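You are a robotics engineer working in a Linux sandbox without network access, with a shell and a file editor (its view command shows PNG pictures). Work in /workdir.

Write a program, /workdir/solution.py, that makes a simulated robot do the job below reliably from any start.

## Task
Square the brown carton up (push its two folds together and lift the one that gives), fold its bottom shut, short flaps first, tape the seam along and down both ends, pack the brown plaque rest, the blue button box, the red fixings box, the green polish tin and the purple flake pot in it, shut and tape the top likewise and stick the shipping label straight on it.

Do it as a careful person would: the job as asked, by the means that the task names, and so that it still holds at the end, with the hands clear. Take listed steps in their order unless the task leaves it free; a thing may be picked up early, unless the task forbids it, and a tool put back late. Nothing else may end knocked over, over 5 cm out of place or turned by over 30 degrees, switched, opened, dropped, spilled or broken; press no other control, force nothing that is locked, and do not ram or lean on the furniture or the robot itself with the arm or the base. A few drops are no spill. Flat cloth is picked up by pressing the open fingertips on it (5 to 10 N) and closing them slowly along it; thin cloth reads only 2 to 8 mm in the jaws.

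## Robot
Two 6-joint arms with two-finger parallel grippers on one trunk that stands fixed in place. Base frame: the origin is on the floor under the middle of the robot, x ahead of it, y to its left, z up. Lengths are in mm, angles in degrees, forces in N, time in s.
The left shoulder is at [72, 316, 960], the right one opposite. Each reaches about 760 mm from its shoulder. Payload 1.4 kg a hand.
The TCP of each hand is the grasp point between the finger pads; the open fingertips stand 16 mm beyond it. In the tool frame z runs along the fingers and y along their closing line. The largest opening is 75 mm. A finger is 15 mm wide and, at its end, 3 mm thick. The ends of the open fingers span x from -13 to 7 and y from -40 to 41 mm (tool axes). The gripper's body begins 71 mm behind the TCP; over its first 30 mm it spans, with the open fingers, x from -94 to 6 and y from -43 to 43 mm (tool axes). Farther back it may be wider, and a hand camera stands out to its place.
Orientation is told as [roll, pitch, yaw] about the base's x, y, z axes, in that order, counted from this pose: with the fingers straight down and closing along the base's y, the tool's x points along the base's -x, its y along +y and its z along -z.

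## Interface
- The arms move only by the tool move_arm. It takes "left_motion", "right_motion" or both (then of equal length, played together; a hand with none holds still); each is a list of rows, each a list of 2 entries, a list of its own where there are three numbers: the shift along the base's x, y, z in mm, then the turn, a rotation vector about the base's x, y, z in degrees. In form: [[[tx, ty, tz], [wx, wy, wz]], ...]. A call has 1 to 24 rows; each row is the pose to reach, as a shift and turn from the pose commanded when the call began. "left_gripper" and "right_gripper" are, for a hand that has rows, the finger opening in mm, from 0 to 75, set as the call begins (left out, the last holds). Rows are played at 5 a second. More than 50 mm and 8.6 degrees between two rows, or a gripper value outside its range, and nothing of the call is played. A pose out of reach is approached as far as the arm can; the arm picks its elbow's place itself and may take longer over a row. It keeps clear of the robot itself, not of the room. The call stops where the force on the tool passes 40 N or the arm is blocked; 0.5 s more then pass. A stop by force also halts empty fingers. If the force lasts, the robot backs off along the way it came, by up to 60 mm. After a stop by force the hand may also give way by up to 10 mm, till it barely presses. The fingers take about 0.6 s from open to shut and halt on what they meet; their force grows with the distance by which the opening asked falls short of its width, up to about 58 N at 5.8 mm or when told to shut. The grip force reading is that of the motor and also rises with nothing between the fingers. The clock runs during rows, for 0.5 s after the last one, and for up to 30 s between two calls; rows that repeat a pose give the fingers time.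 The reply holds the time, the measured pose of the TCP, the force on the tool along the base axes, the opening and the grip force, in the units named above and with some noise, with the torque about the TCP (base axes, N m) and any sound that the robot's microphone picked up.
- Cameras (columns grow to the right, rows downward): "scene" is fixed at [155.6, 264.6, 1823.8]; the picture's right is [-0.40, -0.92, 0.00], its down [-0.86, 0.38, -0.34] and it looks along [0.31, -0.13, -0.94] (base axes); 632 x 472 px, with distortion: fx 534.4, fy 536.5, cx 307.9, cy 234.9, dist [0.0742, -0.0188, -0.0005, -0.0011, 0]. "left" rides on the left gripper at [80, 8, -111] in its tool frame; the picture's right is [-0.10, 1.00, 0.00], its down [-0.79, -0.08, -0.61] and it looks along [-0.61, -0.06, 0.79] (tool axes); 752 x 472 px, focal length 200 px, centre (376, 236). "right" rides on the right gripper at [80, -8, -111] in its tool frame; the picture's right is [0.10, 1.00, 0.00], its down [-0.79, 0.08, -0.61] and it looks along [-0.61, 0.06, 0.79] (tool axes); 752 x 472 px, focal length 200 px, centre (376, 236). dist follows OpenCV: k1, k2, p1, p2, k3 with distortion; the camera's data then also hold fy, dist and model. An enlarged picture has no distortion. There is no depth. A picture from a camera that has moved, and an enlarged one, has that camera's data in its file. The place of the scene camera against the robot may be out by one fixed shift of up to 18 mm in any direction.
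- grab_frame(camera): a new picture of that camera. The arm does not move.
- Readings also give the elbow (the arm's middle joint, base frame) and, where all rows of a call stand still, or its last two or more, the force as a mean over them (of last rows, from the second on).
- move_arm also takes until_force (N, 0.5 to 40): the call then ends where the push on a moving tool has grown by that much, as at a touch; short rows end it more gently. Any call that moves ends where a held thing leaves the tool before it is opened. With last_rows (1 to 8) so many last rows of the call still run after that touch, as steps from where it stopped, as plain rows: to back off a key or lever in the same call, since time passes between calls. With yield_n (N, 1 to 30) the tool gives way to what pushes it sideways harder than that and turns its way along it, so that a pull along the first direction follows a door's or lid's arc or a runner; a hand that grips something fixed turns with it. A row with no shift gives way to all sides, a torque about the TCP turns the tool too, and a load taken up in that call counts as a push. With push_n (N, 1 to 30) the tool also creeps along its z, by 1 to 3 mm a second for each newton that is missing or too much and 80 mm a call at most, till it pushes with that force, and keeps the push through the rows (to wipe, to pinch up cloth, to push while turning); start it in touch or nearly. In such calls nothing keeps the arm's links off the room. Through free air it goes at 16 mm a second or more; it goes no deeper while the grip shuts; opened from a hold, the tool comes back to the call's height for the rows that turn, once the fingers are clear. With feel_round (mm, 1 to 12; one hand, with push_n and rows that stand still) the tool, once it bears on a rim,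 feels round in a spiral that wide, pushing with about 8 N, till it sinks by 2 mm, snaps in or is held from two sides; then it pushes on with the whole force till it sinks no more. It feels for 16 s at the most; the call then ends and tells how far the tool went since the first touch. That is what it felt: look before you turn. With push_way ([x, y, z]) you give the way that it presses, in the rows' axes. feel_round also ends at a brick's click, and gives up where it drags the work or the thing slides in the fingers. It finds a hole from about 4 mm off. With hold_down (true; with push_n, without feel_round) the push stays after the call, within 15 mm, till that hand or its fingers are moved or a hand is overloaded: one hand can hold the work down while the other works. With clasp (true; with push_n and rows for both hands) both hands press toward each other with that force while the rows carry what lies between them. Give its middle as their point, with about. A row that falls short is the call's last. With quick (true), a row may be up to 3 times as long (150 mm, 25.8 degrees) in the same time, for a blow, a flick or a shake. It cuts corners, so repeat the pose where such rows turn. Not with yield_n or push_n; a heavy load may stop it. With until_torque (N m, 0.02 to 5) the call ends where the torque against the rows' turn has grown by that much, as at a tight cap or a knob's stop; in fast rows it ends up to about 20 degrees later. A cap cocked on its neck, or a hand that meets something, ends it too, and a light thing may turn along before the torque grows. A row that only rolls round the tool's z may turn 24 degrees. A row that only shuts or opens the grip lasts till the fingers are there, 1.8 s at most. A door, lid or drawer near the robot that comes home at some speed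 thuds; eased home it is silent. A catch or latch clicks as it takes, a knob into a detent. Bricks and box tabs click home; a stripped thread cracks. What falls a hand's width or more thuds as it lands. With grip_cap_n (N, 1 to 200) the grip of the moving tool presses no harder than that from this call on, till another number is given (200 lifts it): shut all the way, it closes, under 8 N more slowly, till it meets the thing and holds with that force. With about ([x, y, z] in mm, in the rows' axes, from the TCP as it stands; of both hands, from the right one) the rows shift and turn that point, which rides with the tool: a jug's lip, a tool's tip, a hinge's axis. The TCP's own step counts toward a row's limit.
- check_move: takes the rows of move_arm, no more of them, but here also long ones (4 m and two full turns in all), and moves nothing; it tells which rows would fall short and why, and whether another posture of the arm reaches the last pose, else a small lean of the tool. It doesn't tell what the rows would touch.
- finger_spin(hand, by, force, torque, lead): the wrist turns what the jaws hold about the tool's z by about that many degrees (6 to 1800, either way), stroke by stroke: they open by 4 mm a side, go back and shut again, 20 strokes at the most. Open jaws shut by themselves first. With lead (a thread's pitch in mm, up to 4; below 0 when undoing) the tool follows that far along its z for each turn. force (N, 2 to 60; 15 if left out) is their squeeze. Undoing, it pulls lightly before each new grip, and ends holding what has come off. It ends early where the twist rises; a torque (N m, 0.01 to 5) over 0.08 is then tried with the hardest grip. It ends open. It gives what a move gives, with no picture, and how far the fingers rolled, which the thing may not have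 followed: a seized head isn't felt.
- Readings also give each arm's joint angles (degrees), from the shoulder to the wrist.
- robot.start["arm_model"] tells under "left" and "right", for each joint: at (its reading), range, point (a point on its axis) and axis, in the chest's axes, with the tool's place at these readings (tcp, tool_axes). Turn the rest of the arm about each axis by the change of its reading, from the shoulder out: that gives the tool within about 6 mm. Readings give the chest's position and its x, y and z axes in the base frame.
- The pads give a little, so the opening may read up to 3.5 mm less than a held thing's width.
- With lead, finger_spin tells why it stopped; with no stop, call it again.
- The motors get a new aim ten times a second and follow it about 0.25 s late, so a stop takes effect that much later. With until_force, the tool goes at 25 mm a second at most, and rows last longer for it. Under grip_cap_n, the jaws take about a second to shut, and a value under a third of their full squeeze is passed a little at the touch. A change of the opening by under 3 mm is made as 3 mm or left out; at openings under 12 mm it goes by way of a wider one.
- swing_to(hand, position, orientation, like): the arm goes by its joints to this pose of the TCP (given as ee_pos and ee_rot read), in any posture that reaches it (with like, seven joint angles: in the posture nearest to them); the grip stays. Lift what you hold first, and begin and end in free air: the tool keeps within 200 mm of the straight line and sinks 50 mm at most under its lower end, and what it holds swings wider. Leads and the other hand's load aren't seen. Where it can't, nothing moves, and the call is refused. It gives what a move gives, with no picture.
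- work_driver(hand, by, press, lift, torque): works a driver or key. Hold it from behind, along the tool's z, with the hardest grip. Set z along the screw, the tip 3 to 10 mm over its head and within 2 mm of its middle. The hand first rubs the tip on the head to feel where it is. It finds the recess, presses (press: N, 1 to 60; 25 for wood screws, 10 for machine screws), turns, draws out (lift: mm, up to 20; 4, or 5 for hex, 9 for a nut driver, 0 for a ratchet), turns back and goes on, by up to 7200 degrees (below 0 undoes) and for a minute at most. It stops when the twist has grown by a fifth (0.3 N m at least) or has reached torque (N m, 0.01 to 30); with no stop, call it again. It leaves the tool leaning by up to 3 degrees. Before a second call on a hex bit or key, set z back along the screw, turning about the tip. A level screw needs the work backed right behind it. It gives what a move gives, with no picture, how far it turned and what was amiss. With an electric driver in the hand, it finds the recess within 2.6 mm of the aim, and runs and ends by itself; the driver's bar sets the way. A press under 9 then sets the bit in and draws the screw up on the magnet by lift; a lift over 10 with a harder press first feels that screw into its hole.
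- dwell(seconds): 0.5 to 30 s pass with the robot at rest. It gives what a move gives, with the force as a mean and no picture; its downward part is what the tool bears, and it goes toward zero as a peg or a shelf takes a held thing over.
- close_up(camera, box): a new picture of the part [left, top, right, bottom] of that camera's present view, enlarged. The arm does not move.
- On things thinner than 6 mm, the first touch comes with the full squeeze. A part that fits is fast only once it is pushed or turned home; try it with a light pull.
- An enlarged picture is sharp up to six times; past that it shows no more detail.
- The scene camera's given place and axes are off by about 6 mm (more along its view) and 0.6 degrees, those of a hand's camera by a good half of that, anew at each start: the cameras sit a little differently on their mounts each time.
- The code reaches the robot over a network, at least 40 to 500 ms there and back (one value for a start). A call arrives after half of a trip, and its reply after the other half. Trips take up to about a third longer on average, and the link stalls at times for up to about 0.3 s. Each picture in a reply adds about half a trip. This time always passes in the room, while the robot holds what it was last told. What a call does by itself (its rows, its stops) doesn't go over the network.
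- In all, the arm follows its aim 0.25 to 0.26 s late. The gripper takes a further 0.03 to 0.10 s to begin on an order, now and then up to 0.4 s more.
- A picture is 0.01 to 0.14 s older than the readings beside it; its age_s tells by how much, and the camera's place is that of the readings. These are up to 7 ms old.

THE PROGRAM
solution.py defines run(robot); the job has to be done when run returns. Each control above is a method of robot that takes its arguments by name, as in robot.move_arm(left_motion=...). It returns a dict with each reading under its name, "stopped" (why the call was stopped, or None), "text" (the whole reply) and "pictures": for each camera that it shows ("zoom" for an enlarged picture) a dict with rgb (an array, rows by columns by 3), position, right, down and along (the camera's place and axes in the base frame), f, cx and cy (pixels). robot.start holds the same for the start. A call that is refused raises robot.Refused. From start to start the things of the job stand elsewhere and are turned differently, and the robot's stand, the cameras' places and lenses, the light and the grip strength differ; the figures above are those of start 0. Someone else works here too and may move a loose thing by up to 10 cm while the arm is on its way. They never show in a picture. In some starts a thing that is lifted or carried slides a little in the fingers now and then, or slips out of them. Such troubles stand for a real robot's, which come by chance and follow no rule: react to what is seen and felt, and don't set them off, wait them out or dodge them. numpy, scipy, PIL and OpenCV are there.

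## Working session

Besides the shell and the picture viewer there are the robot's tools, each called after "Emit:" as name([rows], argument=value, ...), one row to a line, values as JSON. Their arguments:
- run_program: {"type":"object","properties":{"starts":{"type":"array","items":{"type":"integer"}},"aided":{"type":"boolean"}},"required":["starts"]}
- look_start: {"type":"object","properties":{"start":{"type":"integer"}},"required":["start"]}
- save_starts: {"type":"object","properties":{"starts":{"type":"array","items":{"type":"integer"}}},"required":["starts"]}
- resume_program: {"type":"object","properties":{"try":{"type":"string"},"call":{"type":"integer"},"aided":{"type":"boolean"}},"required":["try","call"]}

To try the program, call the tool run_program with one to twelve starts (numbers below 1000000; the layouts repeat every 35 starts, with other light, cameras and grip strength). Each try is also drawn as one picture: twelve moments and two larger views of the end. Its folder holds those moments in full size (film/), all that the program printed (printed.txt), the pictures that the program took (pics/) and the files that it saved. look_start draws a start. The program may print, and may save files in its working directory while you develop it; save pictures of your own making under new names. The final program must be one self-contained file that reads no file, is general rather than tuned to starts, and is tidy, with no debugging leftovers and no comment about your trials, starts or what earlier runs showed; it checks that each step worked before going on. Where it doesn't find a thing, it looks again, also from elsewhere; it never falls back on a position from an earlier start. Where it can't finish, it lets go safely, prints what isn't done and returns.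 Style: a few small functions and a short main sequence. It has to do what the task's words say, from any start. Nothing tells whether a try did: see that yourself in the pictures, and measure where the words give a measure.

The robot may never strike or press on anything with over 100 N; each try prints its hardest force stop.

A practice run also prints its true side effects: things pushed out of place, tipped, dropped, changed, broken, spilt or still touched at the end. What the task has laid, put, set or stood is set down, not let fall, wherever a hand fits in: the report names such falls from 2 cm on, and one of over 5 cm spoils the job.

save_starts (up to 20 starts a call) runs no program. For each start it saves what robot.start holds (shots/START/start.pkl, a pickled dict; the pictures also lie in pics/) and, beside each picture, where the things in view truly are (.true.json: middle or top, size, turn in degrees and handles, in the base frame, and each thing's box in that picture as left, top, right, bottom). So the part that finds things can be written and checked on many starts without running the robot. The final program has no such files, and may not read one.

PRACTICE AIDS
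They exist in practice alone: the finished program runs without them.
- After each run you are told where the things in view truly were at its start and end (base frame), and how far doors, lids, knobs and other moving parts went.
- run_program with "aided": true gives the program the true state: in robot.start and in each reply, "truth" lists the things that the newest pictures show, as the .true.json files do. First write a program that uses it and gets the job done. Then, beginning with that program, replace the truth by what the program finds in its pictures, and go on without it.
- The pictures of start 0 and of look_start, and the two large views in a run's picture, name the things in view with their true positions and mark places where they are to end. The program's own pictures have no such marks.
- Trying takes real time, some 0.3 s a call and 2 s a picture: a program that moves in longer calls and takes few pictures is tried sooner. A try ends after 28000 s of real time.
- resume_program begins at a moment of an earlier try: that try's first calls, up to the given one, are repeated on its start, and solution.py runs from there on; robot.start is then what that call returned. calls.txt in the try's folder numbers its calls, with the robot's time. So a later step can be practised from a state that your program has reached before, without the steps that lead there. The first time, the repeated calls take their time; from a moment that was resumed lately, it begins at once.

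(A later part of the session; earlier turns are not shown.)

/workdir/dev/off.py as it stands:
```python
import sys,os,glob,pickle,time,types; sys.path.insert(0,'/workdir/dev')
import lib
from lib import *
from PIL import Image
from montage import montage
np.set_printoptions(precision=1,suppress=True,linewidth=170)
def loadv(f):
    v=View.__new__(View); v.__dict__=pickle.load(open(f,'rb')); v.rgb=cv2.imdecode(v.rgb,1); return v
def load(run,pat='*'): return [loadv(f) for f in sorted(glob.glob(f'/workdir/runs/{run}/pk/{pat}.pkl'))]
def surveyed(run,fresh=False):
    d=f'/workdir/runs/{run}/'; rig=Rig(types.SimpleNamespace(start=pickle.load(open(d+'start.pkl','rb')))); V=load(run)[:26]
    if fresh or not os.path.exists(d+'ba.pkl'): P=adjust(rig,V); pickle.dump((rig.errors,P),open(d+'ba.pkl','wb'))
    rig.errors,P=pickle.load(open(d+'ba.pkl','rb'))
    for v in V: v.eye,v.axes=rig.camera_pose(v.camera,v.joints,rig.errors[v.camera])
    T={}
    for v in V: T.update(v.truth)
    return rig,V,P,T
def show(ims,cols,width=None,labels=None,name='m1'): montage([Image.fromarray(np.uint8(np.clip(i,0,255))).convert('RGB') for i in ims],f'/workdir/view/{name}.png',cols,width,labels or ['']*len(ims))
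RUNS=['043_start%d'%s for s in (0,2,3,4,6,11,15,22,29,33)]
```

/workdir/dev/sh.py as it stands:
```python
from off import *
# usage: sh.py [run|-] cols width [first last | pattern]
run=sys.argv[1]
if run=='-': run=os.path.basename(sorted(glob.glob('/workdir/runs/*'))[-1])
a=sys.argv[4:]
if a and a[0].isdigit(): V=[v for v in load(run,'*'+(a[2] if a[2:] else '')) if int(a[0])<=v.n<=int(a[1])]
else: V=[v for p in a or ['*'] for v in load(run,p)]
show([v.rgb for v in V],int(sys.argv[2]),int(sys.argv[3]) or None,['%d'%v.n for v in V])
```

```bash
cd /workdir; ./G 091_start80 263 273 170; echo; ./G 091_start89 374 377 170; echo;  ./G 091_start93 368 394 170
```

```text
 . 263 t584 take_item:1366 l [542 596 33] e[-1 0 3] F[-2 -1 1] w66
 . 264 t587 take_item:1367 l [543 597 28] e[0 0 -2] F[4 2 0] w42
 . 265 t589 put_item:1381 l [542 595 236] e[-1 -2 -4] F[5 3 0] w42
 . 266 t593 put_item:1382 l [443 101 258] e[0 -3 -6] F[5 -4 1] w42
 . 267 t595 put_item:1383 l [458 106 73] e[-6 1 -1] F[-4 2 0] w42
 NOTE 268 ['the left forearm leant on something, up to 5 N']
 . 268 t598 put_item:1384 l [463 111 28] e[0 1 6] F[-2 3 4] w42
 NOTE 269 ['the left forearm leant on something, up to 6 N']
 . 269 t600 put_item:1385 l [468 109 26] e[5 -2 4] F[-1 1 2] w51
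 . 270 t602 put_item:1386 l [451 105 248] e[8 -4 1] F[-2 2 -1] w51
 . 271 t603 shows_inside:1393 l [446 109 248] e[3 -1 1] F[-4 2 -2] w51
SEE 272 t603 brown plaque rest packed [469.8 100.9 93.2] off [17.2 -4.5 53.2] s0.78 cpu1
 INSIDE 272 True
 . 273 t607 stand_back:599 l [329 346 367] e[-1 2 -3] F[1 0 1] w51 r [329 -198 369] e[-1 -1 -1] F[0 0 0] w0

SEE 376 t823 carton 90 [453.3 -40.4 -78.7] off [0.6 6.1 0.5] s0.76 cpu1
 TAPED 377 False
== 377 t823 real 1311 bring
== 377 t823 real 1311 fold_long_flaps

 . 368 t793 take_label:1439 r [410 -423 93] e[-2 3 -1] F[-2 0 2] w36
 . 369 t794 take_label:1440 r [410 -424 92] e[-4 3 -7] F[-2 -2 -3] w12
 NOTE 370 ['stopped in row 2 (right hand): the force on the tool passed its limit at 40 N (the readings are from after the stop); the commanded pose is now the measured o
 . 370 t795 take_label:1441 r [414 -425 103] e[-1 2 2] F[-3 -2 4] w0
Backing off: stopped in row 2 (right hand): the force on the tool passed its limit at 40 N (the readings are from after the stop); the commanded pose is now the measured 
 . 371 t797 draw_back:425 r [371 -432 223] e[-1 -6 -4] F[0 0 -1] w0
 . 372 t798 draw_back:425 l [312 309 462] e[2 2 0] F[-2 -1 -2] w0
 . 373 t800 take_label:1443 r [387 -423 225] e[-7 4 -5] F[-2 2 -1] w0
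SEE 374 t800 label on the feeder [539.5 -517.7 2.5] off [85.1 -91.5 1.7] s0.23 cpu1
SEE 376 t800 carton taped [445.8 -43.8 -77. ] off [-1.2 1.6 0. ] s1.28 cpu0
 . 377 t806 stick_label:1457 l [469 37 164] e[0 1 -3] F[-3 1 1] w0 r [407 -88 213] e[-13 1 16] F[0 -1 1] w0
 . 378 t808 stick_label:1457 l [469 37 164] e[0 1 -3] F[-2 0 0] w0 r [411 -87 189] e[-9 2 -8] F[-1 0 2] w0
 . 379 t811 stick_label:1458 r [411 -88 117] e[-4 2 0] F[-2 -1 3] w0
 . 380 t814 stick_label:1459 l [464 -73 103] e[-10 3 -6] F[-2 7 13] w0
 . 381 t816 stick_label:1460 r [410 -90 116] e[-5 0 -5] F[0 -1 -2] w12
 . 382 t818 stick_label:1461 r [375 -94 122] e[-6 4 -5] F[1 0 -3] w12
 . 383 t818 stick_label:1462 r [337 -100 177] e[-1 8 10] F[0 0 1] w12
 . 384 t820 stick_label:1464 l [445 -82 104] e[-5 0 -5] F[0 0 9] w0
 . 385 t822 stick_label:1464 l [422 -88 104] e[-5 -1 -5] F[0 0 11] w0
 . 386 t824 stick_label:1464 l [400 -90 104] e[-8 2 -5] F[-1 6 13] w0
 . 387 t828 stick_label:1464 l [495 -73 103] e[-3 -2 -6] F[0 1 10] w0
 . 388 t829 stick_label:1465 l [474 32 163] e[6 -4 -4] F[2 -1 -1] w0
 . 389 t834 stand_back:599 l [332 281 371] e[2 -2 1] F[0 0 -2] w0 r [326 -259 366] e[-4 -1 -4] F[-1 1 -3] w12
SEE 394 t836 label stuck on [456.7 -86.8 11.7] off [2.3 -6. -1.3] s0.87 cpu2
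The carton is packed, taped and labelled.
== 394 t836 real 1382 end
```

```bash
cd /workdir; ls; cd dev; wc -l src/*; python sh.py 091_start89 1 700 '377*'
```

```text
G
L
R
S
T
dev
pics
runs
shots
solution.py
start0
view
  460 src/1_core.py
  141 src/2_calib.py
  225 src/3_vision.py
  454 src/4_steps.py
  198 src/5_pack.py
   33 src/9_main.py
 1511 total
```

```bash
cd /workdir/dev; cat src/9_main.py; cat src/5_pack.py
```

```text
# ---------------------------------------------------------------- the job

STEPS = [("square the carton up", square_up),
         ("stand it bottom up", stand_bottom_up),
         ("shut and tape its bottom", shut_bottom),
         ("stand it upright", stand_upright),
         ("pack it", pack),
         ("shut and tape its top", shut_top),
         ("label it", label)]


def let_go(rig):
    """Leaves the work: what is held is set down, and the hands go clear."""
    with suppress(Failed):
        rig.draw_back()
    for hand in SIDE:
        with suppress(Failed):
            rig.put_back(hand)
    with suppress(Failed):
        stand_back(rig)


def run(robot):
    rig, to_do = Rig(robot), list(STEPS)
    try:
        bench = take_stock(rig)
        while to_do:
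            to_do[0][1](rig, bench)
            del to_do[0]
        print("The carton is packed, taped and labelled.")
    except Failed as failure:
        print(f"Giving up: {failure}. Not done: {', '.join(name for name, _ in to_do)}.")
        let_go(rig)
# ---------------------------------------------------------------- packing

PAD, GRIP_HEIGHT = 8 * Z, 15
SPREAD = {angle: standing(UPRIGHT, (angle, 0)) for angle in (-35, -40)}
# Each thing's place in the carton, with the tilt and lean at which the hand fits in there.
BERTHS = dict(zip(ITEMS, [(40, 30, 0, 12), (-24, 55, -7, 0), (38, -76, 38, 8), (-24, -80, 40, 0), (-24, -24, 12, 0)]))


def spread_flaps(rig, bench):
    """Bends the short flaps outward to let a hand in."""
    def flap(hand, angle, up=0):
        point = (0, SIDE[hand] * (LENGTH / 2 - 4 + 55 * sin(angle)), UPRIGHT + DEPTH + 55 * cos(angle) + up)
        return bench.carton.aim(point, finger(hand, 10))

    for _ in range(3):
        with rig.backing_off():
            rig.both(flap, [(-45, 80), (-45,)], grip=0)
            rig.both(flap, [(0,), (30,), (60,), (90,)], step=20, rest=10)
            rig.both(flap, [(30, 10), (30, 90)])
        if see_carton(rig, bench, {0: standing(UPRIGHT), **SPREAD}) < 0:
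            return
    raise Failed("the short flaps do not stay spread")


def from_shoulder(place):
    """The place's distance and direction from the left arm's foot."""
    return np.hypot(place.x - 60, place.y - 300), np.degrees(np.arctan2(place.y - 300, place.x - 60))


def floor_under(bench, item, place):
    return BOARD * bench.order.covers(place, 200 + item.width, 320 + item.width)


def grasp_for(rig, bench, item, place):
    """A grasp within reach and clear of the carton, tilted as nearly as may be as for packing: tilt and aim."""
    yaws = place.yaw + vec(0, 180) if item.outline is rectangle else from_shoulder(place)[1] + vec(0, -30, 30, -60, -90)
    bulges = vec((-95, 45, -60), (-95, -45, -60), (100, 20, -130), (100, -10, -130)) - PAD
    height = floor_under(bench, item, place) + GRIP_HEIGHT
    for tilt in sorted(range(-6, 52, 3), key=lambda tilt: abs(tilt - BERTHS[item][2])):
        for lean in (0, 7, -7):
            for yaw in yaws:
                aim = Aim(place.at(z=height + abs(lean) / 3), pointing(yaw, tilt, lean), at=PAD)
                if rig.room("left", aim) > 1 and (aim.point + bulges @ aim.axes.T)[:, 1].min() > bench.carton.y + 185:
                    return tilt, aim


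def draw_nearer(rig, item, place):
    """Hooks a fingertip over the far edge of the thing, near one end, and rakes it toward the arm."""
    def hook(back, up, force=ZERO):
        lean = np.interp(distance + beyond - back, (600, 700, 745), (28, 48, 66))
        return hitch.aim((beyond - back, 0, BOARD + item.height + up), pointing(90, 0, -lean), force)

    hitch = min((place.moved(end * .25 * item.length) for end in (1, -1)), key=from_shoulder)
    distance, direction = from_shoulder(hitch)
    hitch, way = hitch._replace(yaw=direction), np.interp(distance, (520, 700), (60, 130))
    beyond = 11 + next(x for x in range(item.length) if not place.covers(hitch.moved(x), item.length, item.width))
    rig.move([hook(30, 120), hook(0, 20)], grip=0)
    rig.move([hook(0, -4, -Z), hook(10, -4, vec(-2, 0, -2)), hook(way, -6, vec(-2, 0, -2)), hook(way, 10)], step=8)
    rig.move([hook(way, 100)])
    return Place(*(place.at() - way * hitch.axes[:, 0])[:2], place.yaw)


def above_item(place):
    distance, direction = from_shoulder(place)
    return Aim(place.at(z=30), pointing(direction, np.interp(distance, (300, 720), (0, 50))), at=vec(20, 0, 200))


def take_item(rig, bench, item):
    """Grips the thing and gives the hand's tilt."""
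    def shape_at(place):
        return item.shape(floor_under(bench, item, place))

    opening, carton = min(item.width + 24, 75), corners_of(SPREAD, bench.carton)
    for attempt in range(8):
        place = bench.items[item] = home_in(rig, "left", opening, item.name, shape_at, above_item, bench.items[item],
                                            twist=item.twist, clutter=carton)
        grasp = grasp_for(rig, bench, item, place)
        if not grasp:
            bench.items[item] = draw_nearer(rig, item, place)
            continue
        tilt, aim = grasp
        rig.move([aim.shifted(190 * Z), aim.shifted(65 * Z)], rest=1)
        if attempt < 3 and not still_there(rig, "left", shape_at(place), place):
            rig.move([aim.shifted(190 * Z)])
            continue
        rig.move([aim], step=9, rest=1)
        if rig.take("left", Load(aim, item.width), 15):
            return tilt
        rig.grip("left", 75)
        rig.move(rig.shifted("left", 190 * Z))
    raise Failed(f"the {item.name} cannot be gripped")


def put_item(rig, carton, item, taken_at):
    """Lowers the thing to its berth. Taken at another tilt, it lands on one end and swivels flat in the fingers."""
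    def inside(up, slant=0, share=1):
        shift = item.length / 2 * vec(0, np.sign(slant) * (cos(slant) - 1), sin(abs(slant)))
        return carton.aim(vec(share * x, y, 2 * CARD + GRIP_HEIGHT + up) + shift, pointing(-90, tilt, lean), at=PAD)

    x, y, tilt, lean = BERTHS[item]
    rig.move(rig.shifted("left", 30 * Z, 210 * Z))
    rig.swing(left=inside(215, taken_at - tilt, .5))
    rig.move([inside(110, 0, .5), inside(25, taken_at - tilt)], step=30)
    rig.move([inside(0, share * (taken_at - tilt)) for share in (1, .5, 0)], step=8, rest=1)
    rig.grip("left", item.width + 9)
    rig.move([inside(45), inside(110, 0, .5), inside(225, 0, .5)], step=30)


def shows_inside(rig, bench, item):
    """Whether the thing is seen in the carton, below where the hand let it go."""
    shapes, tilt = {"packed": item.shape(2 * CARD)}, BERTHS[item][2]
    with suppress(Failed):
        rig.move(rig.shifted("left", 150 * sin(tilt) * Y), rest=1)
        bench.items[item] = locate(rig, item.name, shapes, bench.items[item], ["left"], 60, item.twist)[1]
        return bench.carton.covers(bench.items[item], WIDTH, LENGTH)
    return False


def pack_item(rig, bench, item):
    tilt = 0
    for _ in range(5):
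        with rig.backing_off():
            if not rig.holds("left"):
                tilt = take_item(rig, bench, item)
            try:
                put_item(rig, bench.carton, item, tilt)
            finally:
                bench.items[item] = Place(*rig.where("left")[:2], bench.items[item].yaw)
        packed = not rig.holds("left") and shows_inside(rig, bench, item)
        see_carton(rig, bench, SPREAD)
        if packed:
            return
    raise Failed(f"the {item.name} cannot be packed")


def pack(rig, bench):
    bring(rig, bench, UPRIGHT, standing(UPRIGHT), bench.packing)
    spread_flaps(rig, bench)
    for item in sorted(ITEMS, key=lambda item: from_shoulder(bench.items[item])):
        pack_item(rig, bench, item)


# ---------------------------------------------------------------- the label

TOP = UPRIGHT + DEPTH + 4


def take_label(rig, bench):
    """Pinches the label's free end, rising as that tilts in the fingers, and peels it off the feeder."""
    def at_end(place, x=-70, z=110):
        return place.aim((x, 0, LABEL_HEIGHT + z), pointing(-90, 0, 57))

    shape, place = label_shape(LABEL_HEIGHT), bench.label
    rig.swing(right=at_end(place))
    for height in (4, 0, 8):
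        place = home_in(rig, "right", 36, "label", lambda _: shape, at_end, place)
        with rig.backing_off():
            rig.move(right=[at_end(place, -90, 50), at_end(place, -78, height)], rest=1)
            rig.move(right=[at_end(place, -42, height)], step=10, rest=1)
            rig.move(right=[at_end(place, -40, height + 5)], grip=12, rest=2)
            rig.move(right=[at_end(place, -39, 11)], grip=0, rest=4)
            rig.move(right=[at_end(place, x, z) for x, z in ((-38, 35), (-30, 60), (-40, 100))], step=6)
        rig.move(right=[at_end(place, -60, 140)], step=10, grip=0, rest=1)
        if glimpse(rig, {"on the feeder": shape}, place, ["right"], 115, 15)[1].score < UNMISTAKABLE:
            return
    raise Failed("the label cannot be taken off its feeder")


def stick_label(rig, goal):
    """Lays the hanging label down from its far end, holds it while the fingers leave, and dabs it on."""
    def hang(x, z):
        return goal.aim((x, 0, TOP + z), pointing(-90, 0, 65))

    def dab(x, z=2, force=6, y=0):
        return goal.aim((x, y, TOP + z), finger("left", 50), -force * Z)

    rig.move([dab(40, 60, 0, 110)], rig.shifted("right", 30 * Z) + [hang(-35, 150), hang(-35, 90)], rest=1)
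    rig.move(right=[hang(-33, 65), hang(-33, 45), hang(-37, 25), hang(-41, 10)], step=6)
    rig.move([dab(20, 30, 0), dab(20)], step=15, rest=2)
    rig.move(right=[hang(-41, 14)], grip=12, rest=3)
    rig.move(right=[hang(-75, 20)], step=6)
    rig.move(right=[hang(-120, 60)])
    for last, x in ((20, -5), (-5, -28), (-28, -48), (-48, 45)):
        rig.move([dab(last, 22, 0), dab(x, 22, 0), dab(x)], step=15, rest=1)
    rig.move([dab(45, 25, 0), dab(40, 60, 0, 110)])


def label(rig, bench):
    take_label(rig, bench)
    bench.carton = locate(rig, "carton", {"taped": taped(UPRIGHT)}, bench.carton, ["scene", "left"])[1]
    goal = bench.carton.moved(38, 0, 90)
    with rig.backing_off():
        stick_label(rig, goal)
    stand_back(rig, bench.spot.y)
    if not locate(rig, "label", {"stuck on": label_shape(TOP)}, goal, reach=30)[1].near(goal, 25, 8):
        raise Failed("the label does not lie straight on the carton")
```

View /workdir/view/m1.png

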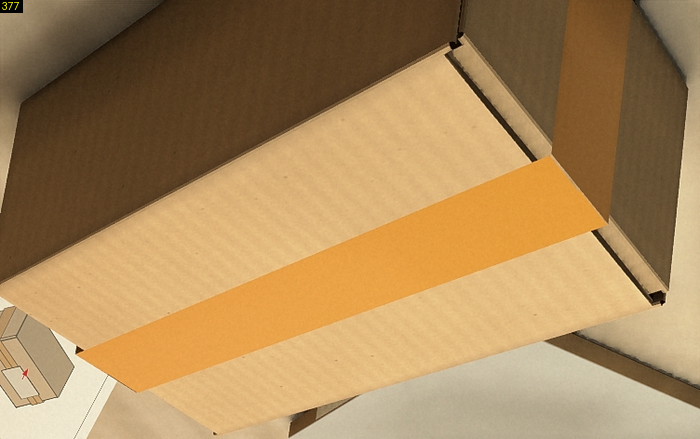

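```bash
cd /workdir/dev; cat src/4_steps.py
```

```text
# ---------------------------------------------------------------- the bench

AHEAD, ON_THE_LEFT, ON_THE_RIGHT = Place(450, 0, 0), Place(480, 400, 0), Place(470, -380, 0)


class Bench:
    """Where the things of the job were last seen, and where the carton is worked on."""

    def __init__(self, rig, views):
        def find(name, faces, region, reach, twist):
            for view in views:
                view.eye, view.axes = rig.camera_pose(view.camera, view.joints, rig.errors[view.camera])
            place, score, _ = fit([overhead(views, faces[0][0][0, 2])], faces, region, reach, twist)
            if score < FAINT:
                raise Failed(f"the {name} is not to be seen")
            return place

        points = adjust(rig, views)
        self.carton = find("carton", FLAT_CARTON, AHEAD, 200, 40)
        x, y, z = self.carton.local(points).T
        rig.table = rig.table + (np.median(z[(abs(x) < 130) & (abs(y) < 200)]) - FLAT_HEIGHT) * Z
        self.board = find("packing board", PACKING_BOARD, ON_THE_RIGHT, 200, 20)
        self.gun = find("tape gun", GUN, self.board, 200, 40)
        self.label = find("label", label_shape(LABEL_HEIGHT), self.board, 150, 15)
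        self.items = {item: find(item.name, item.shape(), ON_THE_LEFT, 320, item.twist) for item in ITEMS}
        among_items = Place(*np.mean(list(self.items.values()), 0)[:2], self.items[ITEMS[0]].yaw)
        self.order = find("order board", ORDER_BOARD, among_items, 40, 5)
        x, y, z = points.T
        free_to = np.percentile(np.r_[x[(x > 540) & (abs(y + 30) < 110) & (z > 40)], 900], 5)
        self.plan(find("table's edge", TABLE_EDGE, AHEAD.moved(-150), 140, 6).x, free_to)

    def plan(self, table_edge, free_to):
        """Picks the carton's places, between the table's edge and whatever stands at the back."""
        edge = max(self.board.at(-170, 140)[1], self.board.at(170, 140)[1], self.gun.at(*ROLL)[1] + 52)
        goods = np.concatenate([rim(item.shape(), place) for item, place in self.items.items()])
        self.obstacles = np.r_[goods, rim(ORDER_BOARD, self.order), rim(PACKING_BOARD, self.board), rim(GUN, self.gun),
                               rim(TABLE_EDGE, Place(free_to - 15, 0, 0))]
        self.spot = Place(max(table_edge + 100, 415), max(edge + 220, min(goods[:, 1].min() - 240, 0)), 0)
        self.taping = Place(max(np.clip(free_to - 190, 425, 445), table_edge + 70), max(edge + 120, -45), -81)
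        self.packing = self.spot._replace(x=min(self.spot.x, self.taping.x - 10))
        self.turning = self.spot._replace(y=max(self.spot.y, edge + 258))
        self.flat = max((Place(x, y, 0) for x in np.arange(max(table_edge + 60, 290), 530, 10)
                         for y in edge + np.arange(200, 270, 3)), key=self.ease_of_opening)

    def ease_of_opening(self, flat):
        """Room for the flat carton and for a finger beside each fold, less a little for lying off the spot."""
        x, y, z = flat.local(self.obstacles).T
        carton = np.maximum(abs(x) - 130, abs(y) - 200)
        fingers = np.max([abs(y) - np.where(y > 0, 214 + z, 220 + .3 * z), -12 - x, x - 8 - z], axis=0)
        return min(carton.min(), fingers.min(), 14) - abs(vec(*flat) - self.spot) @ (.08, .02, .5)


def take_stock(rig):
    """Calibrates the arms and finds the things, if need be with more pictures from elsewhere."""
    views = survey(rig)
    with suppress(Failed):
        return Bench(rig, views)
    return Bench(rig, views + survey(rig, .6))


def see_carton(rig, bench, shapes, guess=None):
    """Finds the carton anew and tells which of the shapes it has."""
    stand_back(rig, bench.spot.y)
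    state, bench.carton = locate(rig, "carton", shapes, guess or bench.carton)
    return state


# ---------------------------------------------------------------- squaring up

def finger(hand, lean, yaw=0):
    """Fingers that lean in from the hand's own side."""
    return pointing(yaw, 0, -SIDE[hand] * lean)


def drag_flat(rig, start, goal):
    """Sets two fingertips on the flat carton and drags it, aiming beyond the goal as the soft arms lag."""
    def press(hand, place, height, force=0):
        return place.aim((0, 130 * SIDE[hand], height), pointing(-place.yaw, 4), -force * Z).shifted(-at_touch[hand])

    at_touch = dict.fromkeys(SIDE, ZERO)
    rig.both(press, [(start, 130), (start, 25)], grip=0)
    rig.both(press, [(start, 5)], step=8, rest=1)
    at_touch = {hand: rig.lag(hand) for hand in SIDE}
    beyond = Place(*(goal.at() + 16 * unit(goal.at() - start.at()))[:2], goal.yaw)
    rig.both(press, [(start, 5, 3), (beyond, 5, 3), (beyond, 5, 3), (goal, 12)], step=10)
    rig.both(press, [(goal, 130)])


def left_fold(base, shear, force=0):
    """The left finger as a stop beside the left fold, with the walls opened by `shear`."""
    y, z = np.interp(shear, (45, 75, 110), (122, 117, 135)), np.interp(shear, (45, 75), (1, 30))
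    return base.aim((0, y, z), finger("left", np.interp(shear, (70, 110), (28, 50))), -force * Y)


def prise(rig, base):
    """Pushes the two folds together and lifts the right one as it gives. `base` is the wall on the table."""
    def at_fold(hand, shear, force=0, away=0, up=0):
        along, out = vec(0, -cos(shear), sin(shear)), vec(0, -sin(shear), -cos(shear))
        fold, share = WIDTH * along - LENGTH / 2 * Y, np.interp(shear, (30, 90), (0, 1))
        point = fold + (1 - share) * vec(0, -5, -6) + share * (6 * out - 16 * along + 3 * Z)
        aim = base.aim(point, finger("right", np.interp(shear, (20, 90), (0, 15))), force * unit(122 * Y - fold))
        aim = aim if hand == "right" else left_fold(base, min(shear, 52), force)
        return aim.shifted(vec(0, SIDE[hand] * away, felt_table[hand] + up))

    felt_table = dict.fromkeys(SIDE, 0)
    rig.both(at_fold, [(2, 0, 11, 120), (2, 0, 11, 30)], grip=0)
    rig.both(at_fold, [(2, 0, 11, -8)], step=8, rest=1)
    felt_table = {hand: min(rig.where(hand)[2] - 1, 5) for hand in SIDE}
    touch, squeeze = [(2, 0, 11), *np.linspace((2, 0), (3.5, 10), 5)], [*np.linspace((4, 13), (6, 24), 5), (8, 25)]
    for stages, least_span in ((touch, 393), (squeeze, 380)):
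        rig.both(at_fold, stages, step=12)
        if rig.span() < least_span:
            raise Stopped("a finger has missed its fold")
    rig.both(at_fold, [(12, 22), (20, 14), (30, 9), (45, 6), (60, 5), (75, 4)], step=20)
    rig.both(at_fold, [(60,), (45,), (30,), (20,), (15, 0, 15, 10), (15, 0, 15, 110)])


def overbend(rig, base, shear, goal, seconds):
    """Takes the raised fold between the fingers and bends the walls past square, so that they spring back to it."""
    def top_fold(place, angle, push=0, press=0, away=0):
        y = np.interp(angle, (60, 90, 110), (42, 31, 24)) - LENGTH / 2 - WIDTH * cos(angle)
        axes = finger("right", np.interp(angle, (110, 150), (30, 0)))
        return place.aim((0, y - away, WIDTH * sin(angle) + 7 + away), axes, push * Y - press * Z, TIP + 20 * Y)

    stop, start = left_fold(base, shear), top_fold(base, shear)
    rig.grip("right", 40)
    rig.move([stop.shifted(vec(0, y, z)) for y, z in ((40, 150), (12, 10), (0, 0))],
             [start.shifted(vec(0, -y, z)) for y, z in ((70, 70), (22, 25), (18, 0), (0, 0))])
    stages = [(base, angle) for angle in (45, 60, 75) if angle > shear] + [(goal, angle) for angle in (90, 100, 110)]
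    rig.move([left_fold(place, angle, 3) for place, angle in stages],
             [top_fold(place, angle, 3, np.interp(angle, (90, 110), (3, 10))) for place, angle in stages], step=25)
    rig.move(rig.shifted("left", vec(0, 40, 20), vec(0, 90, 60), vec(0, 170, 130)), [top_fold(goal, 115, 0, 8)])
    rig.move(right=[top_fold(goal, 125, 0, 4), top_fold(goal, 135, 0, 4)], step=8)
    rig.wait(seconds)
    release = (120, 0), (110, 0), (100, 0), (90, 8), (80, 15), (75, 50)
    rig.move(right=[top_fold(goal, angle, away=away) for angle, away in release], step=20)


SHEARS = {shear: lying(standing(FLAP, shear=shear), FLAP + DEPTH / 2, shear) for shear in range(10, 110, 8)}
SHEARS[2] = [(corners - WIDTH / 2 * Y, None) for corners, _ in FLAT_CARTON]


def square_up(rig, bench):
    """Drags, prises or overbends the carton, as its looks call for, till it stands square."""
    guess, most = bench.carton.moved(y=WIDTH / 2), 2
    for attempt in range(10):
        shear = see_carton(rig, bench, {shear: faces for shear, faces in SHEARS.items() if shear <= most}, guess)
        guess, flat = bench.carton, bench.carton.moved(y=-WIDTH / 2)
        if shear > 80:
            return
        with rig.backing_off():
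            if shear > 10:
                guess, most = bench.spot._replace(x=np.clip(bench.spot.x, flat.x - 40, flat.x + 40)), 110
                overbend(rig, bench.carton, shear, guess, 5 if shear < 50 else 12)
            elif bench.ease_of_opening(flat) > bench.ease_of_opening(bench.flat) - 3 - 3 * attempt:
                most = 42
                prise(rig, bench.carton)
            else:
                guess = bench.flat.moved(y=WIDTH / 2)
                drag_flat(rig, flat, bench.flat)
    raise Failed("the carton does not stay square")


# ---------------------------------------------------------------- moving the carton

BOTTOM_UP, UPRIGHT = FLAP, 2


def tip_forward(rig, start, hold, goal, set_down):
    """Clasps the short walls at `hold` (x, z), gives the carton a quarter turn and stands it on the goal."""
    def clasp(hand, place, point, pitch, force=8, away=0, spread=60):
        s = SIDE[hand]
        return place.aim((point[0], s * (LENGTH / 2 + CARD + away), point[1]), pointing(90 * s, -spread, s * pitch),
                         -s * force * Y, TIP_EDGE)

    # A low hold leaves the last degrees to the table, so that the hands stay above what lies beside the carton.
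    short = np.interp(set_down[1], (100, 130), (18, 0))
    touch = set_down + (hold[1] * (cos(short) - 1) - set_down[1] * sin(short), hold[1] * sin(short))
    last, spread = 22 - short, 60 - short / 2
    rig.grip("left", 52)
    rig.grip("right", 0)
    rig.both(clasp, [(start, (hold[0], 205), -50, 0, 60, 40), (start, hold + (0, 8), -68, 0, 20, 40)])
    rig.both(clasp, [(start, hold, -68, 0), (start, hold, -68)], step=15, rest=2)
    rig.both(clasp, [(start, hold + (0, 40), -68), (goal, (0, 205), -53), (goal, (touch[0], 205), -23),
                     (goal, touch + (0, 30), last)], step=25)
    rig.both(clasp, [(goal, touch, last), (goal, set_down, last, 5, 0, spread)], step=10, rest=2)
    rig.both(clasp, [(goal, set_down, last, 0, 0, spread), (goal, set_down + (0, 10), last, 0, 10, 35)], step=15)
    rig.both(clasp, [(goal, set_down + (0, 80), 10, 0, 55, 45)])


def slide(rig, floor, half, way):
    """Pinches two opposite walls, `half` from the middle, and leads the carton along the way."""
    def pinch(hand, place, force=0, away=0, up=0):
        s = SIDE[hand]
        aim = place.aim((0, s * (half + CARD + away), max(92, floor + 35) + up), DOWN, -s * force * Y)
        return aim._replace(axes=finger(hand, 55 - up / 4, .8 * place.yaw + 10 * s))

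    rig.both(pinch, [(way[0], 0, 50, 60), (way[0], 0, 20)], grip=0)
    rig.both(pinch, [(way[0],)] + [(place, 5) for place in way] + [(way[-1],)], step=18)
    rig.both(pinch, [(way[-1], 0, 20), (way[-1], 0, 50, 60)])


def bring(rig, bench, floor, faces, goal):
    """Slides and turns the standing carton to the goal, an eighth of a turn at a time, allowing for its lag."""
    for attempt in range(9):
        start = bench.carton
        if start.near(goal, 12 + attempt, 3.5 + attempt / 2):
            return
        sense = np.sign(goal.yaw - start.yaw)
        error = goal.yaw - start.yaw + 1.5 * sense
        first = wrap(start.yaw + 14 * sense, 90) - 14 * sense
        last = np.clip(first + error, -45, 45)
        pivot = bench.packing if abs(error) > 12 else start
        end = goal if last == first + error else pivot
        way = [Place(*p) for p in np.linspace((start.x, pivot.y, first), (*pivot[:2], last), 5)]
        breadth = LENGTH if abs(wrap(start.yaw - first, 180)) < 45 else WIDTH
        with rig.backing_off():
            slide(rig, floor, breadth / 2, [start._replace(yaw=first), *way, end._replace(yaw=last)])
        see_carton(rig, bench, {0: faces}, end._replace(yaw=start.yaw + last - first))
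    raise Failed("the carton cannot be slid into place")


def turn_over(rig, bench, before, after, hold, set_down):
    for _ in range(3):
        with rig.backing_off():
            tip_forward(rig, bench.carton, vec(*hold), bench.turning, vec(*set_down))
        if see_carton(rig, bench, {False: before, True: after}, bench.turning):
            return
    raise Failed("the carton cannot be turned over")


def stand_bottom_up(rig, bench):
    turn_over(rig, bench, SHEARS[90], standing(BOTTOM_UP), (0, 138), (50, 136))


def stand_upright(rig, bench):
    on_its_side = lying(standing(UPRIGHT), UPRIGHT + DEPTH / 2)
    bring(rig, bench, BOTTOM_UP, taped(BOTTOM_UP), bench.turning)
    turn_over(rig, bench, taped(BOTTOM_UP), on_its_side, (-15, 143), (8, 103))
    turn_over(rig, bench, on_its_side, standing(UPRIGHT), (-40, 138), (50, 95))


# ---------------------------------------------------------------- flaps and tape

def at_flap(hand, place, hinge, axes, angle, force, away, radius=57):
    """On the outside of the hand's own flap, folded by this angle; `hinge` is the crease's half span and height."""
    inward = -SIDE[hand] * Y
    along, out = inward * sin(angle) + Z * cos(angle), Z * sin(angle) - inward * cos(angle)
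    point = hinge[1] * Z - hinge[0] * inward + radius * along + (CARD + away) * out
    return place._replace(yaw=wrap(place.yaw, 90)).aim(point, axes, -force * out, TIP_EDGE)


def fold_short_flaps(rig, bench, floor):
    """Bends both short flaps far in, so that they spring back to about level."""
    def flap(hand, angle, force=0, away=0):
        axes = pointing(-90 * SIDE[hand], np.interp(angle, (0, 90, 135, 160), (60, 45, 30, 10)))
        return at_flap(hand, bench.carton, (LENGTH / 2, floor + DEPTH), axes, angle, force, away)

    for _ in range(3):
        with rig.backing_off():
            rig.both(flap, [(-20, 0, 50), (-20, 0, 10)], grip=0)
            rig.both(flap, [(0,), (22, 2), (45, 3), (68, 3), (90, 3), (110, 3), (130, 3), (150, 3)], step=20)
            rig.wait(22)
            rig.both(flap, [(110,), (85,), (70, 0, 30), (30, 0, 70)])
        if see_carton(rig, bench, {angle: standing(floor, (angle, 0)) for angle in (0, 50, 72, 79, 82, 85, 88)}) > 75:
            return
    raise Failed("the short flaps do not stay folded")


def holding(seam, top, y=-8, up=0, force=11, against=0):
    """The left finger, laid across the shut flaps."""
    return seam.aim((-10, y, top + 2 + up), finger("left", 58, 5), vec(against, 0, -force))


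def fold_long_flaps(rig, bench, floor):
    """Shuts both long flaps and leaves the left finger on the seam."""
    def flap(hand, angle, force=0, away=0):
        axes = finger(hand, 58, 12 * SIDE[hand])
        return at_flap(hand, bench.carton, (WIDTH / 2, floor + DEPTH + 2), axes, angle, force, away)

    seam, top = bench.carton.moved(yaw=90), floor + DEPTH + 4
    rig.both(flap, [(0, 0, 60), (0, 0, 15)], grip=0)
    rig.both(flap, [(0,), (22, 3)], step=20)
    for force in range(9, 26, 4):
        rig.both(flap, [(28, force)], rest=6)
        if rig.span() < 113:
            break
    else:
        raise Stopped("the long flaps jam on the short ones")
    rig.both(flap, [(50, 4), (68, 3), (90, 6)], step=20)
    rig.wait(8)
    rig.move([holding(seam, top, 25, 8, 0), holding(seam, top, -8, 8, 0), holding(seam, top)], step=12)
    rig.move(right=rig.shifted("right", vec(0, -15, 30), vec(0, -80, 70)) + [watching("right", seam.y)], rest=1)


GUN_GRIP, GUN_HAND = vec(-55, -18, 0), pointing(0, 14)
GUN_MIDDLE, ROLLER = (vec((35, -5, 0), (142, -47, 0)) - GUN_GRIP) @ GUN_HAND


def gun_level(bench, place):
    return 0 if bench.board.covers(place.moved(*ROLL), 340, 280) else -BOARD


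def at_gun(bench, place, up=0):
    return place.aim(GUN_GRIP + (gun_level(bench, place) + GUN_HEIGHT + up) * Z, GUN_HAND, at=ZERO)


def handle_edges(rig):
    """The edges in that part of the right hand's picture where the gripped handle is."""
    return rig.look("right").edges[12:138, 312:488]


def approach_gun(rig, bench, place):
    """Brings the open hand over the gun's handle, on its board or on the table, and gives the gun's place."""
    def shape_at(place):
        return [(corners + gun_level(bench, place) * Z, colour) for corners, colour in GUN]

    for _ in range(3):
        place = home_in(rig, "right", 55, "tape gun", shape_at, lambda seen: at_gun(bench, seen, 170), place, twist=30)
        rig.move(right=[at_gun(bench, place, 65)], rest=1)
        if still_there(rig, "right", shape_at(place), place):
            break
    return place


def grip_gun(rig, bench, place):
    rig.move(right=[at_gun(bench, place)], step=20, rest=1)
    if not rig.take("right", Load(at_gun(bench, bench.gun), 22, 3.2, GUN_MIDDLE)):
        raise Stopped("the fingers have missed the tape gun")


def lift_gun(rig):
    rig.move(right=rig.shifted("right", 10 * Z, 200 * Z), step=30, rest=2)


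def at_roller(place, x, z, slope, force=ZERO):
    """The gun upright over the place's x axis, its roller at (x, z) and its nose down by `slope`."""
    return place.aim((x, 0, z), turn(90 * X) @ turn(-slope * Z) @ GUN_HAND, force, ROLLER)


def beside(seam, top):
    return at_roller(seam.moved(0, -170, -20), 110, top + 45, 48)


def take_gun(rig, bench, ready):
    """Brings the gun to the ready pose. If it swivels in the fingers, it is laid down and taken anew."""
    def sits_firmly():
        return cv2.matchTemplate(handle_edges(rig), seated, cv2.TM_CCORR).max() > .38 * (seated ** 2).sum()

    place = bench.gun = approach_gun(rig, bench, bench.gun)
    for _ in range(5):
        grip_gun(rig, bench, place)
        seated = handle_edges(rig)[3:-3, 3:-3]
        lift_gun(rig)
        if sits_firmly():
            rig.swing(right=ready)
            if sits_firmly():
                return
        rig.put_back("right")
        place = approach_gun(rig, bench, bench.gun)
    raise Failed("the tape gun does not sit firmly in the fingers")


def lay_gun_down(rig, bench):
    """Lays the gun in its place. If it has slipped out, it is looked for and picked up first."""
    for _ in range(5):
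        with rig.backing_off():
            if "right" in rig.load and not rig.holds("right"):
                rig.swing(grip=55, rest=2, left=watching("left"), right=bench.gun.aim((-110, 0, 370), pointing(0, 25)))
                place = locate(rig, "tape gun", {"at rest": GUN}, bench.gun, ["scene", "right"], 220, 90)[1]
                grip_gun(rig, bench, approach_gun(rig, bench, place))
                lift_gun(rig)
            rig.put_back("right")
            return
    raise Failed("the tape gun cannot be laid back")


def run_tape(rig, seam, top):
    """Rolls a strip up the far wall, along the seam and down the near wall. Tells whether it sounded whole."""
    def roller(x, z, *more):
        droop = np.interp(x, (-140, 100), (top / 22, 0))
        return at_roller(seam.moved(y=-droop), x, top + z, *more)

    def roll(held_at, stages, step):
        rig.move([holding(seam, top, held_at, against=-stage[3][0] if stage[3:] else 0) for stage in stages],
                 [roller(*stage) for stage in stages], step=step)
        if np.linalg.norm(rig.lag("right")) > 35:
            raise Stopped("the tape gun has caught on the carton")

    wall, edge = LENGTH / 2 + 15, LENGTH / 2 - 8
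    rig.move(right=[roller(wall + 20, 40, 60)])
    roll(-8, [(wall + 17, -58, 82)], 15)
    rig.listen()
    roll(-8, [(wall, -58, 82, -7 * X)] * 3 + [(wall, 0, 77, -7 * X)], 5)
    began = rig.listen().endswith("rip")
    roll(-8, [(wall + 3, 0, 75), (wall + 3, 24, 62), (102, 24, 55), (96, 12, 55, -7 * Z), (50, 12, 52, -8 * Z)], 9)
    rig.move([holding(seam, top, y, 25, 0) for y in (-3, 50)] + [holding(seam, top, 50)], step=15)
    hop = (-edge, 18, 45), (-wall - 5, 18, 40), (-wall - 5, -14, 36)
    roll(50, [(40, 12, 52, -9 * Z), (-edge, 12, 45, -9 * Z), *hop], 10)
    roll(50, [(-wall, -14, 36, 9 * X), (-wall, -30, 36, 9 * X)], 5)
    whole = began and "snap" not in rig.listen()
    roll(50, [(-wall, -60, 35, 9 * X), (-wall, -60, 49, 8 * X), (-wall, -60, 60, 8 * X)], 5)
    roll(50, [(-wall - 22, -60, 60), (-wall - 22, 30, 55)], 15)
    rig.move(right=[roller(-80, 45, 50), beside(seam, top)])
    rig.move(rig.shifted("left", vec(0, 10, 40), vec(0, 100, 80)))
    return whole


def is_taped(rig, seam, top):
    """Whether tape, warmer in colour than the card, lies on both sides of the whole seam and down the near wall."""
    middles = [seam.at(x, 0, top) for x in range(-110, 111, 10)]
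    middles += [seam.at(-LENGTH / 2 - CARD, 0, top - z) for z in (14, 24, 34)]
    points = np.array(middles)[:, None] + np.r_[-12:-3, 4:13, -60:-51, 52:61][:, None] * seam.axes[:, 1]
    view = rig.look("right", points.reshape(-1, 3))
    rgb = sample(view.rgb, view.pixels(points)) + 1.0
    warmth = np.log(rgb[..., 0] / rgb[..., 2]).reshape(len(points), 4, -1).mean(2)
    return (warmth[:, :2].min(1) - warmth[:, 2:].mean(1)).min() > .06


def shut_and_tape(rig, bench, floor):
    """Shuts the upper end, short flaps first, and tapes it till a whole strip is heard and seen."""
    fold_short_flaps(rig, bench, floor)
    held = {angle: standing(floor, (90 if angle else 86, angle)) for angle in (0, 50, 90)}
    free = {**held, 78: standing(floor, (90, 78)), 90: taped(floor)}
    fold, top = 0, floor + DEPTH + 4
    for _ in range(6):
        bring(rig, bench, floor, free[fold], bench.taping)
        whole = False
        with rig.backing_off():
            fold_long_flaps(rig, bench, floor)
            shapes = held if fold < 78 else {90: free[90]}
            fold, bench.carton = locate(rig, "carton", shapes, bench.carton, ["scene", "right"])
            if fold != 90:
                raise Stopped("a long flap has sprung up")
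            seam = bench.carton.moved(yaw=90)
            take_gun(rig, bench, beside(seam, top))
            whole = run_tape(rig, seam, top)
        lay_gun_down(rig, bench)
        fold = see_carton(rig, bench, {90: free[90]} if whole else free)
        if whole and is_taped(rig, bench.carton.moved(yaw=90), top):
            return
    raise Failed("no whole strip of tape stays on the seam")


def shut_bottom(rig, bench):
    bring(rig, bench, BOTTOM_UP, standing(BOTTOM_UP), bench.spot)
    shut_and_tape(rig, bench, BOTTOM_UP)


def shut_top(rig, bench):
    bring(rig, bench, UPRIGHT, SPREAD[-40], bench.packing)
    shut_and_tape(rig, bench, UPRIGHT)
```

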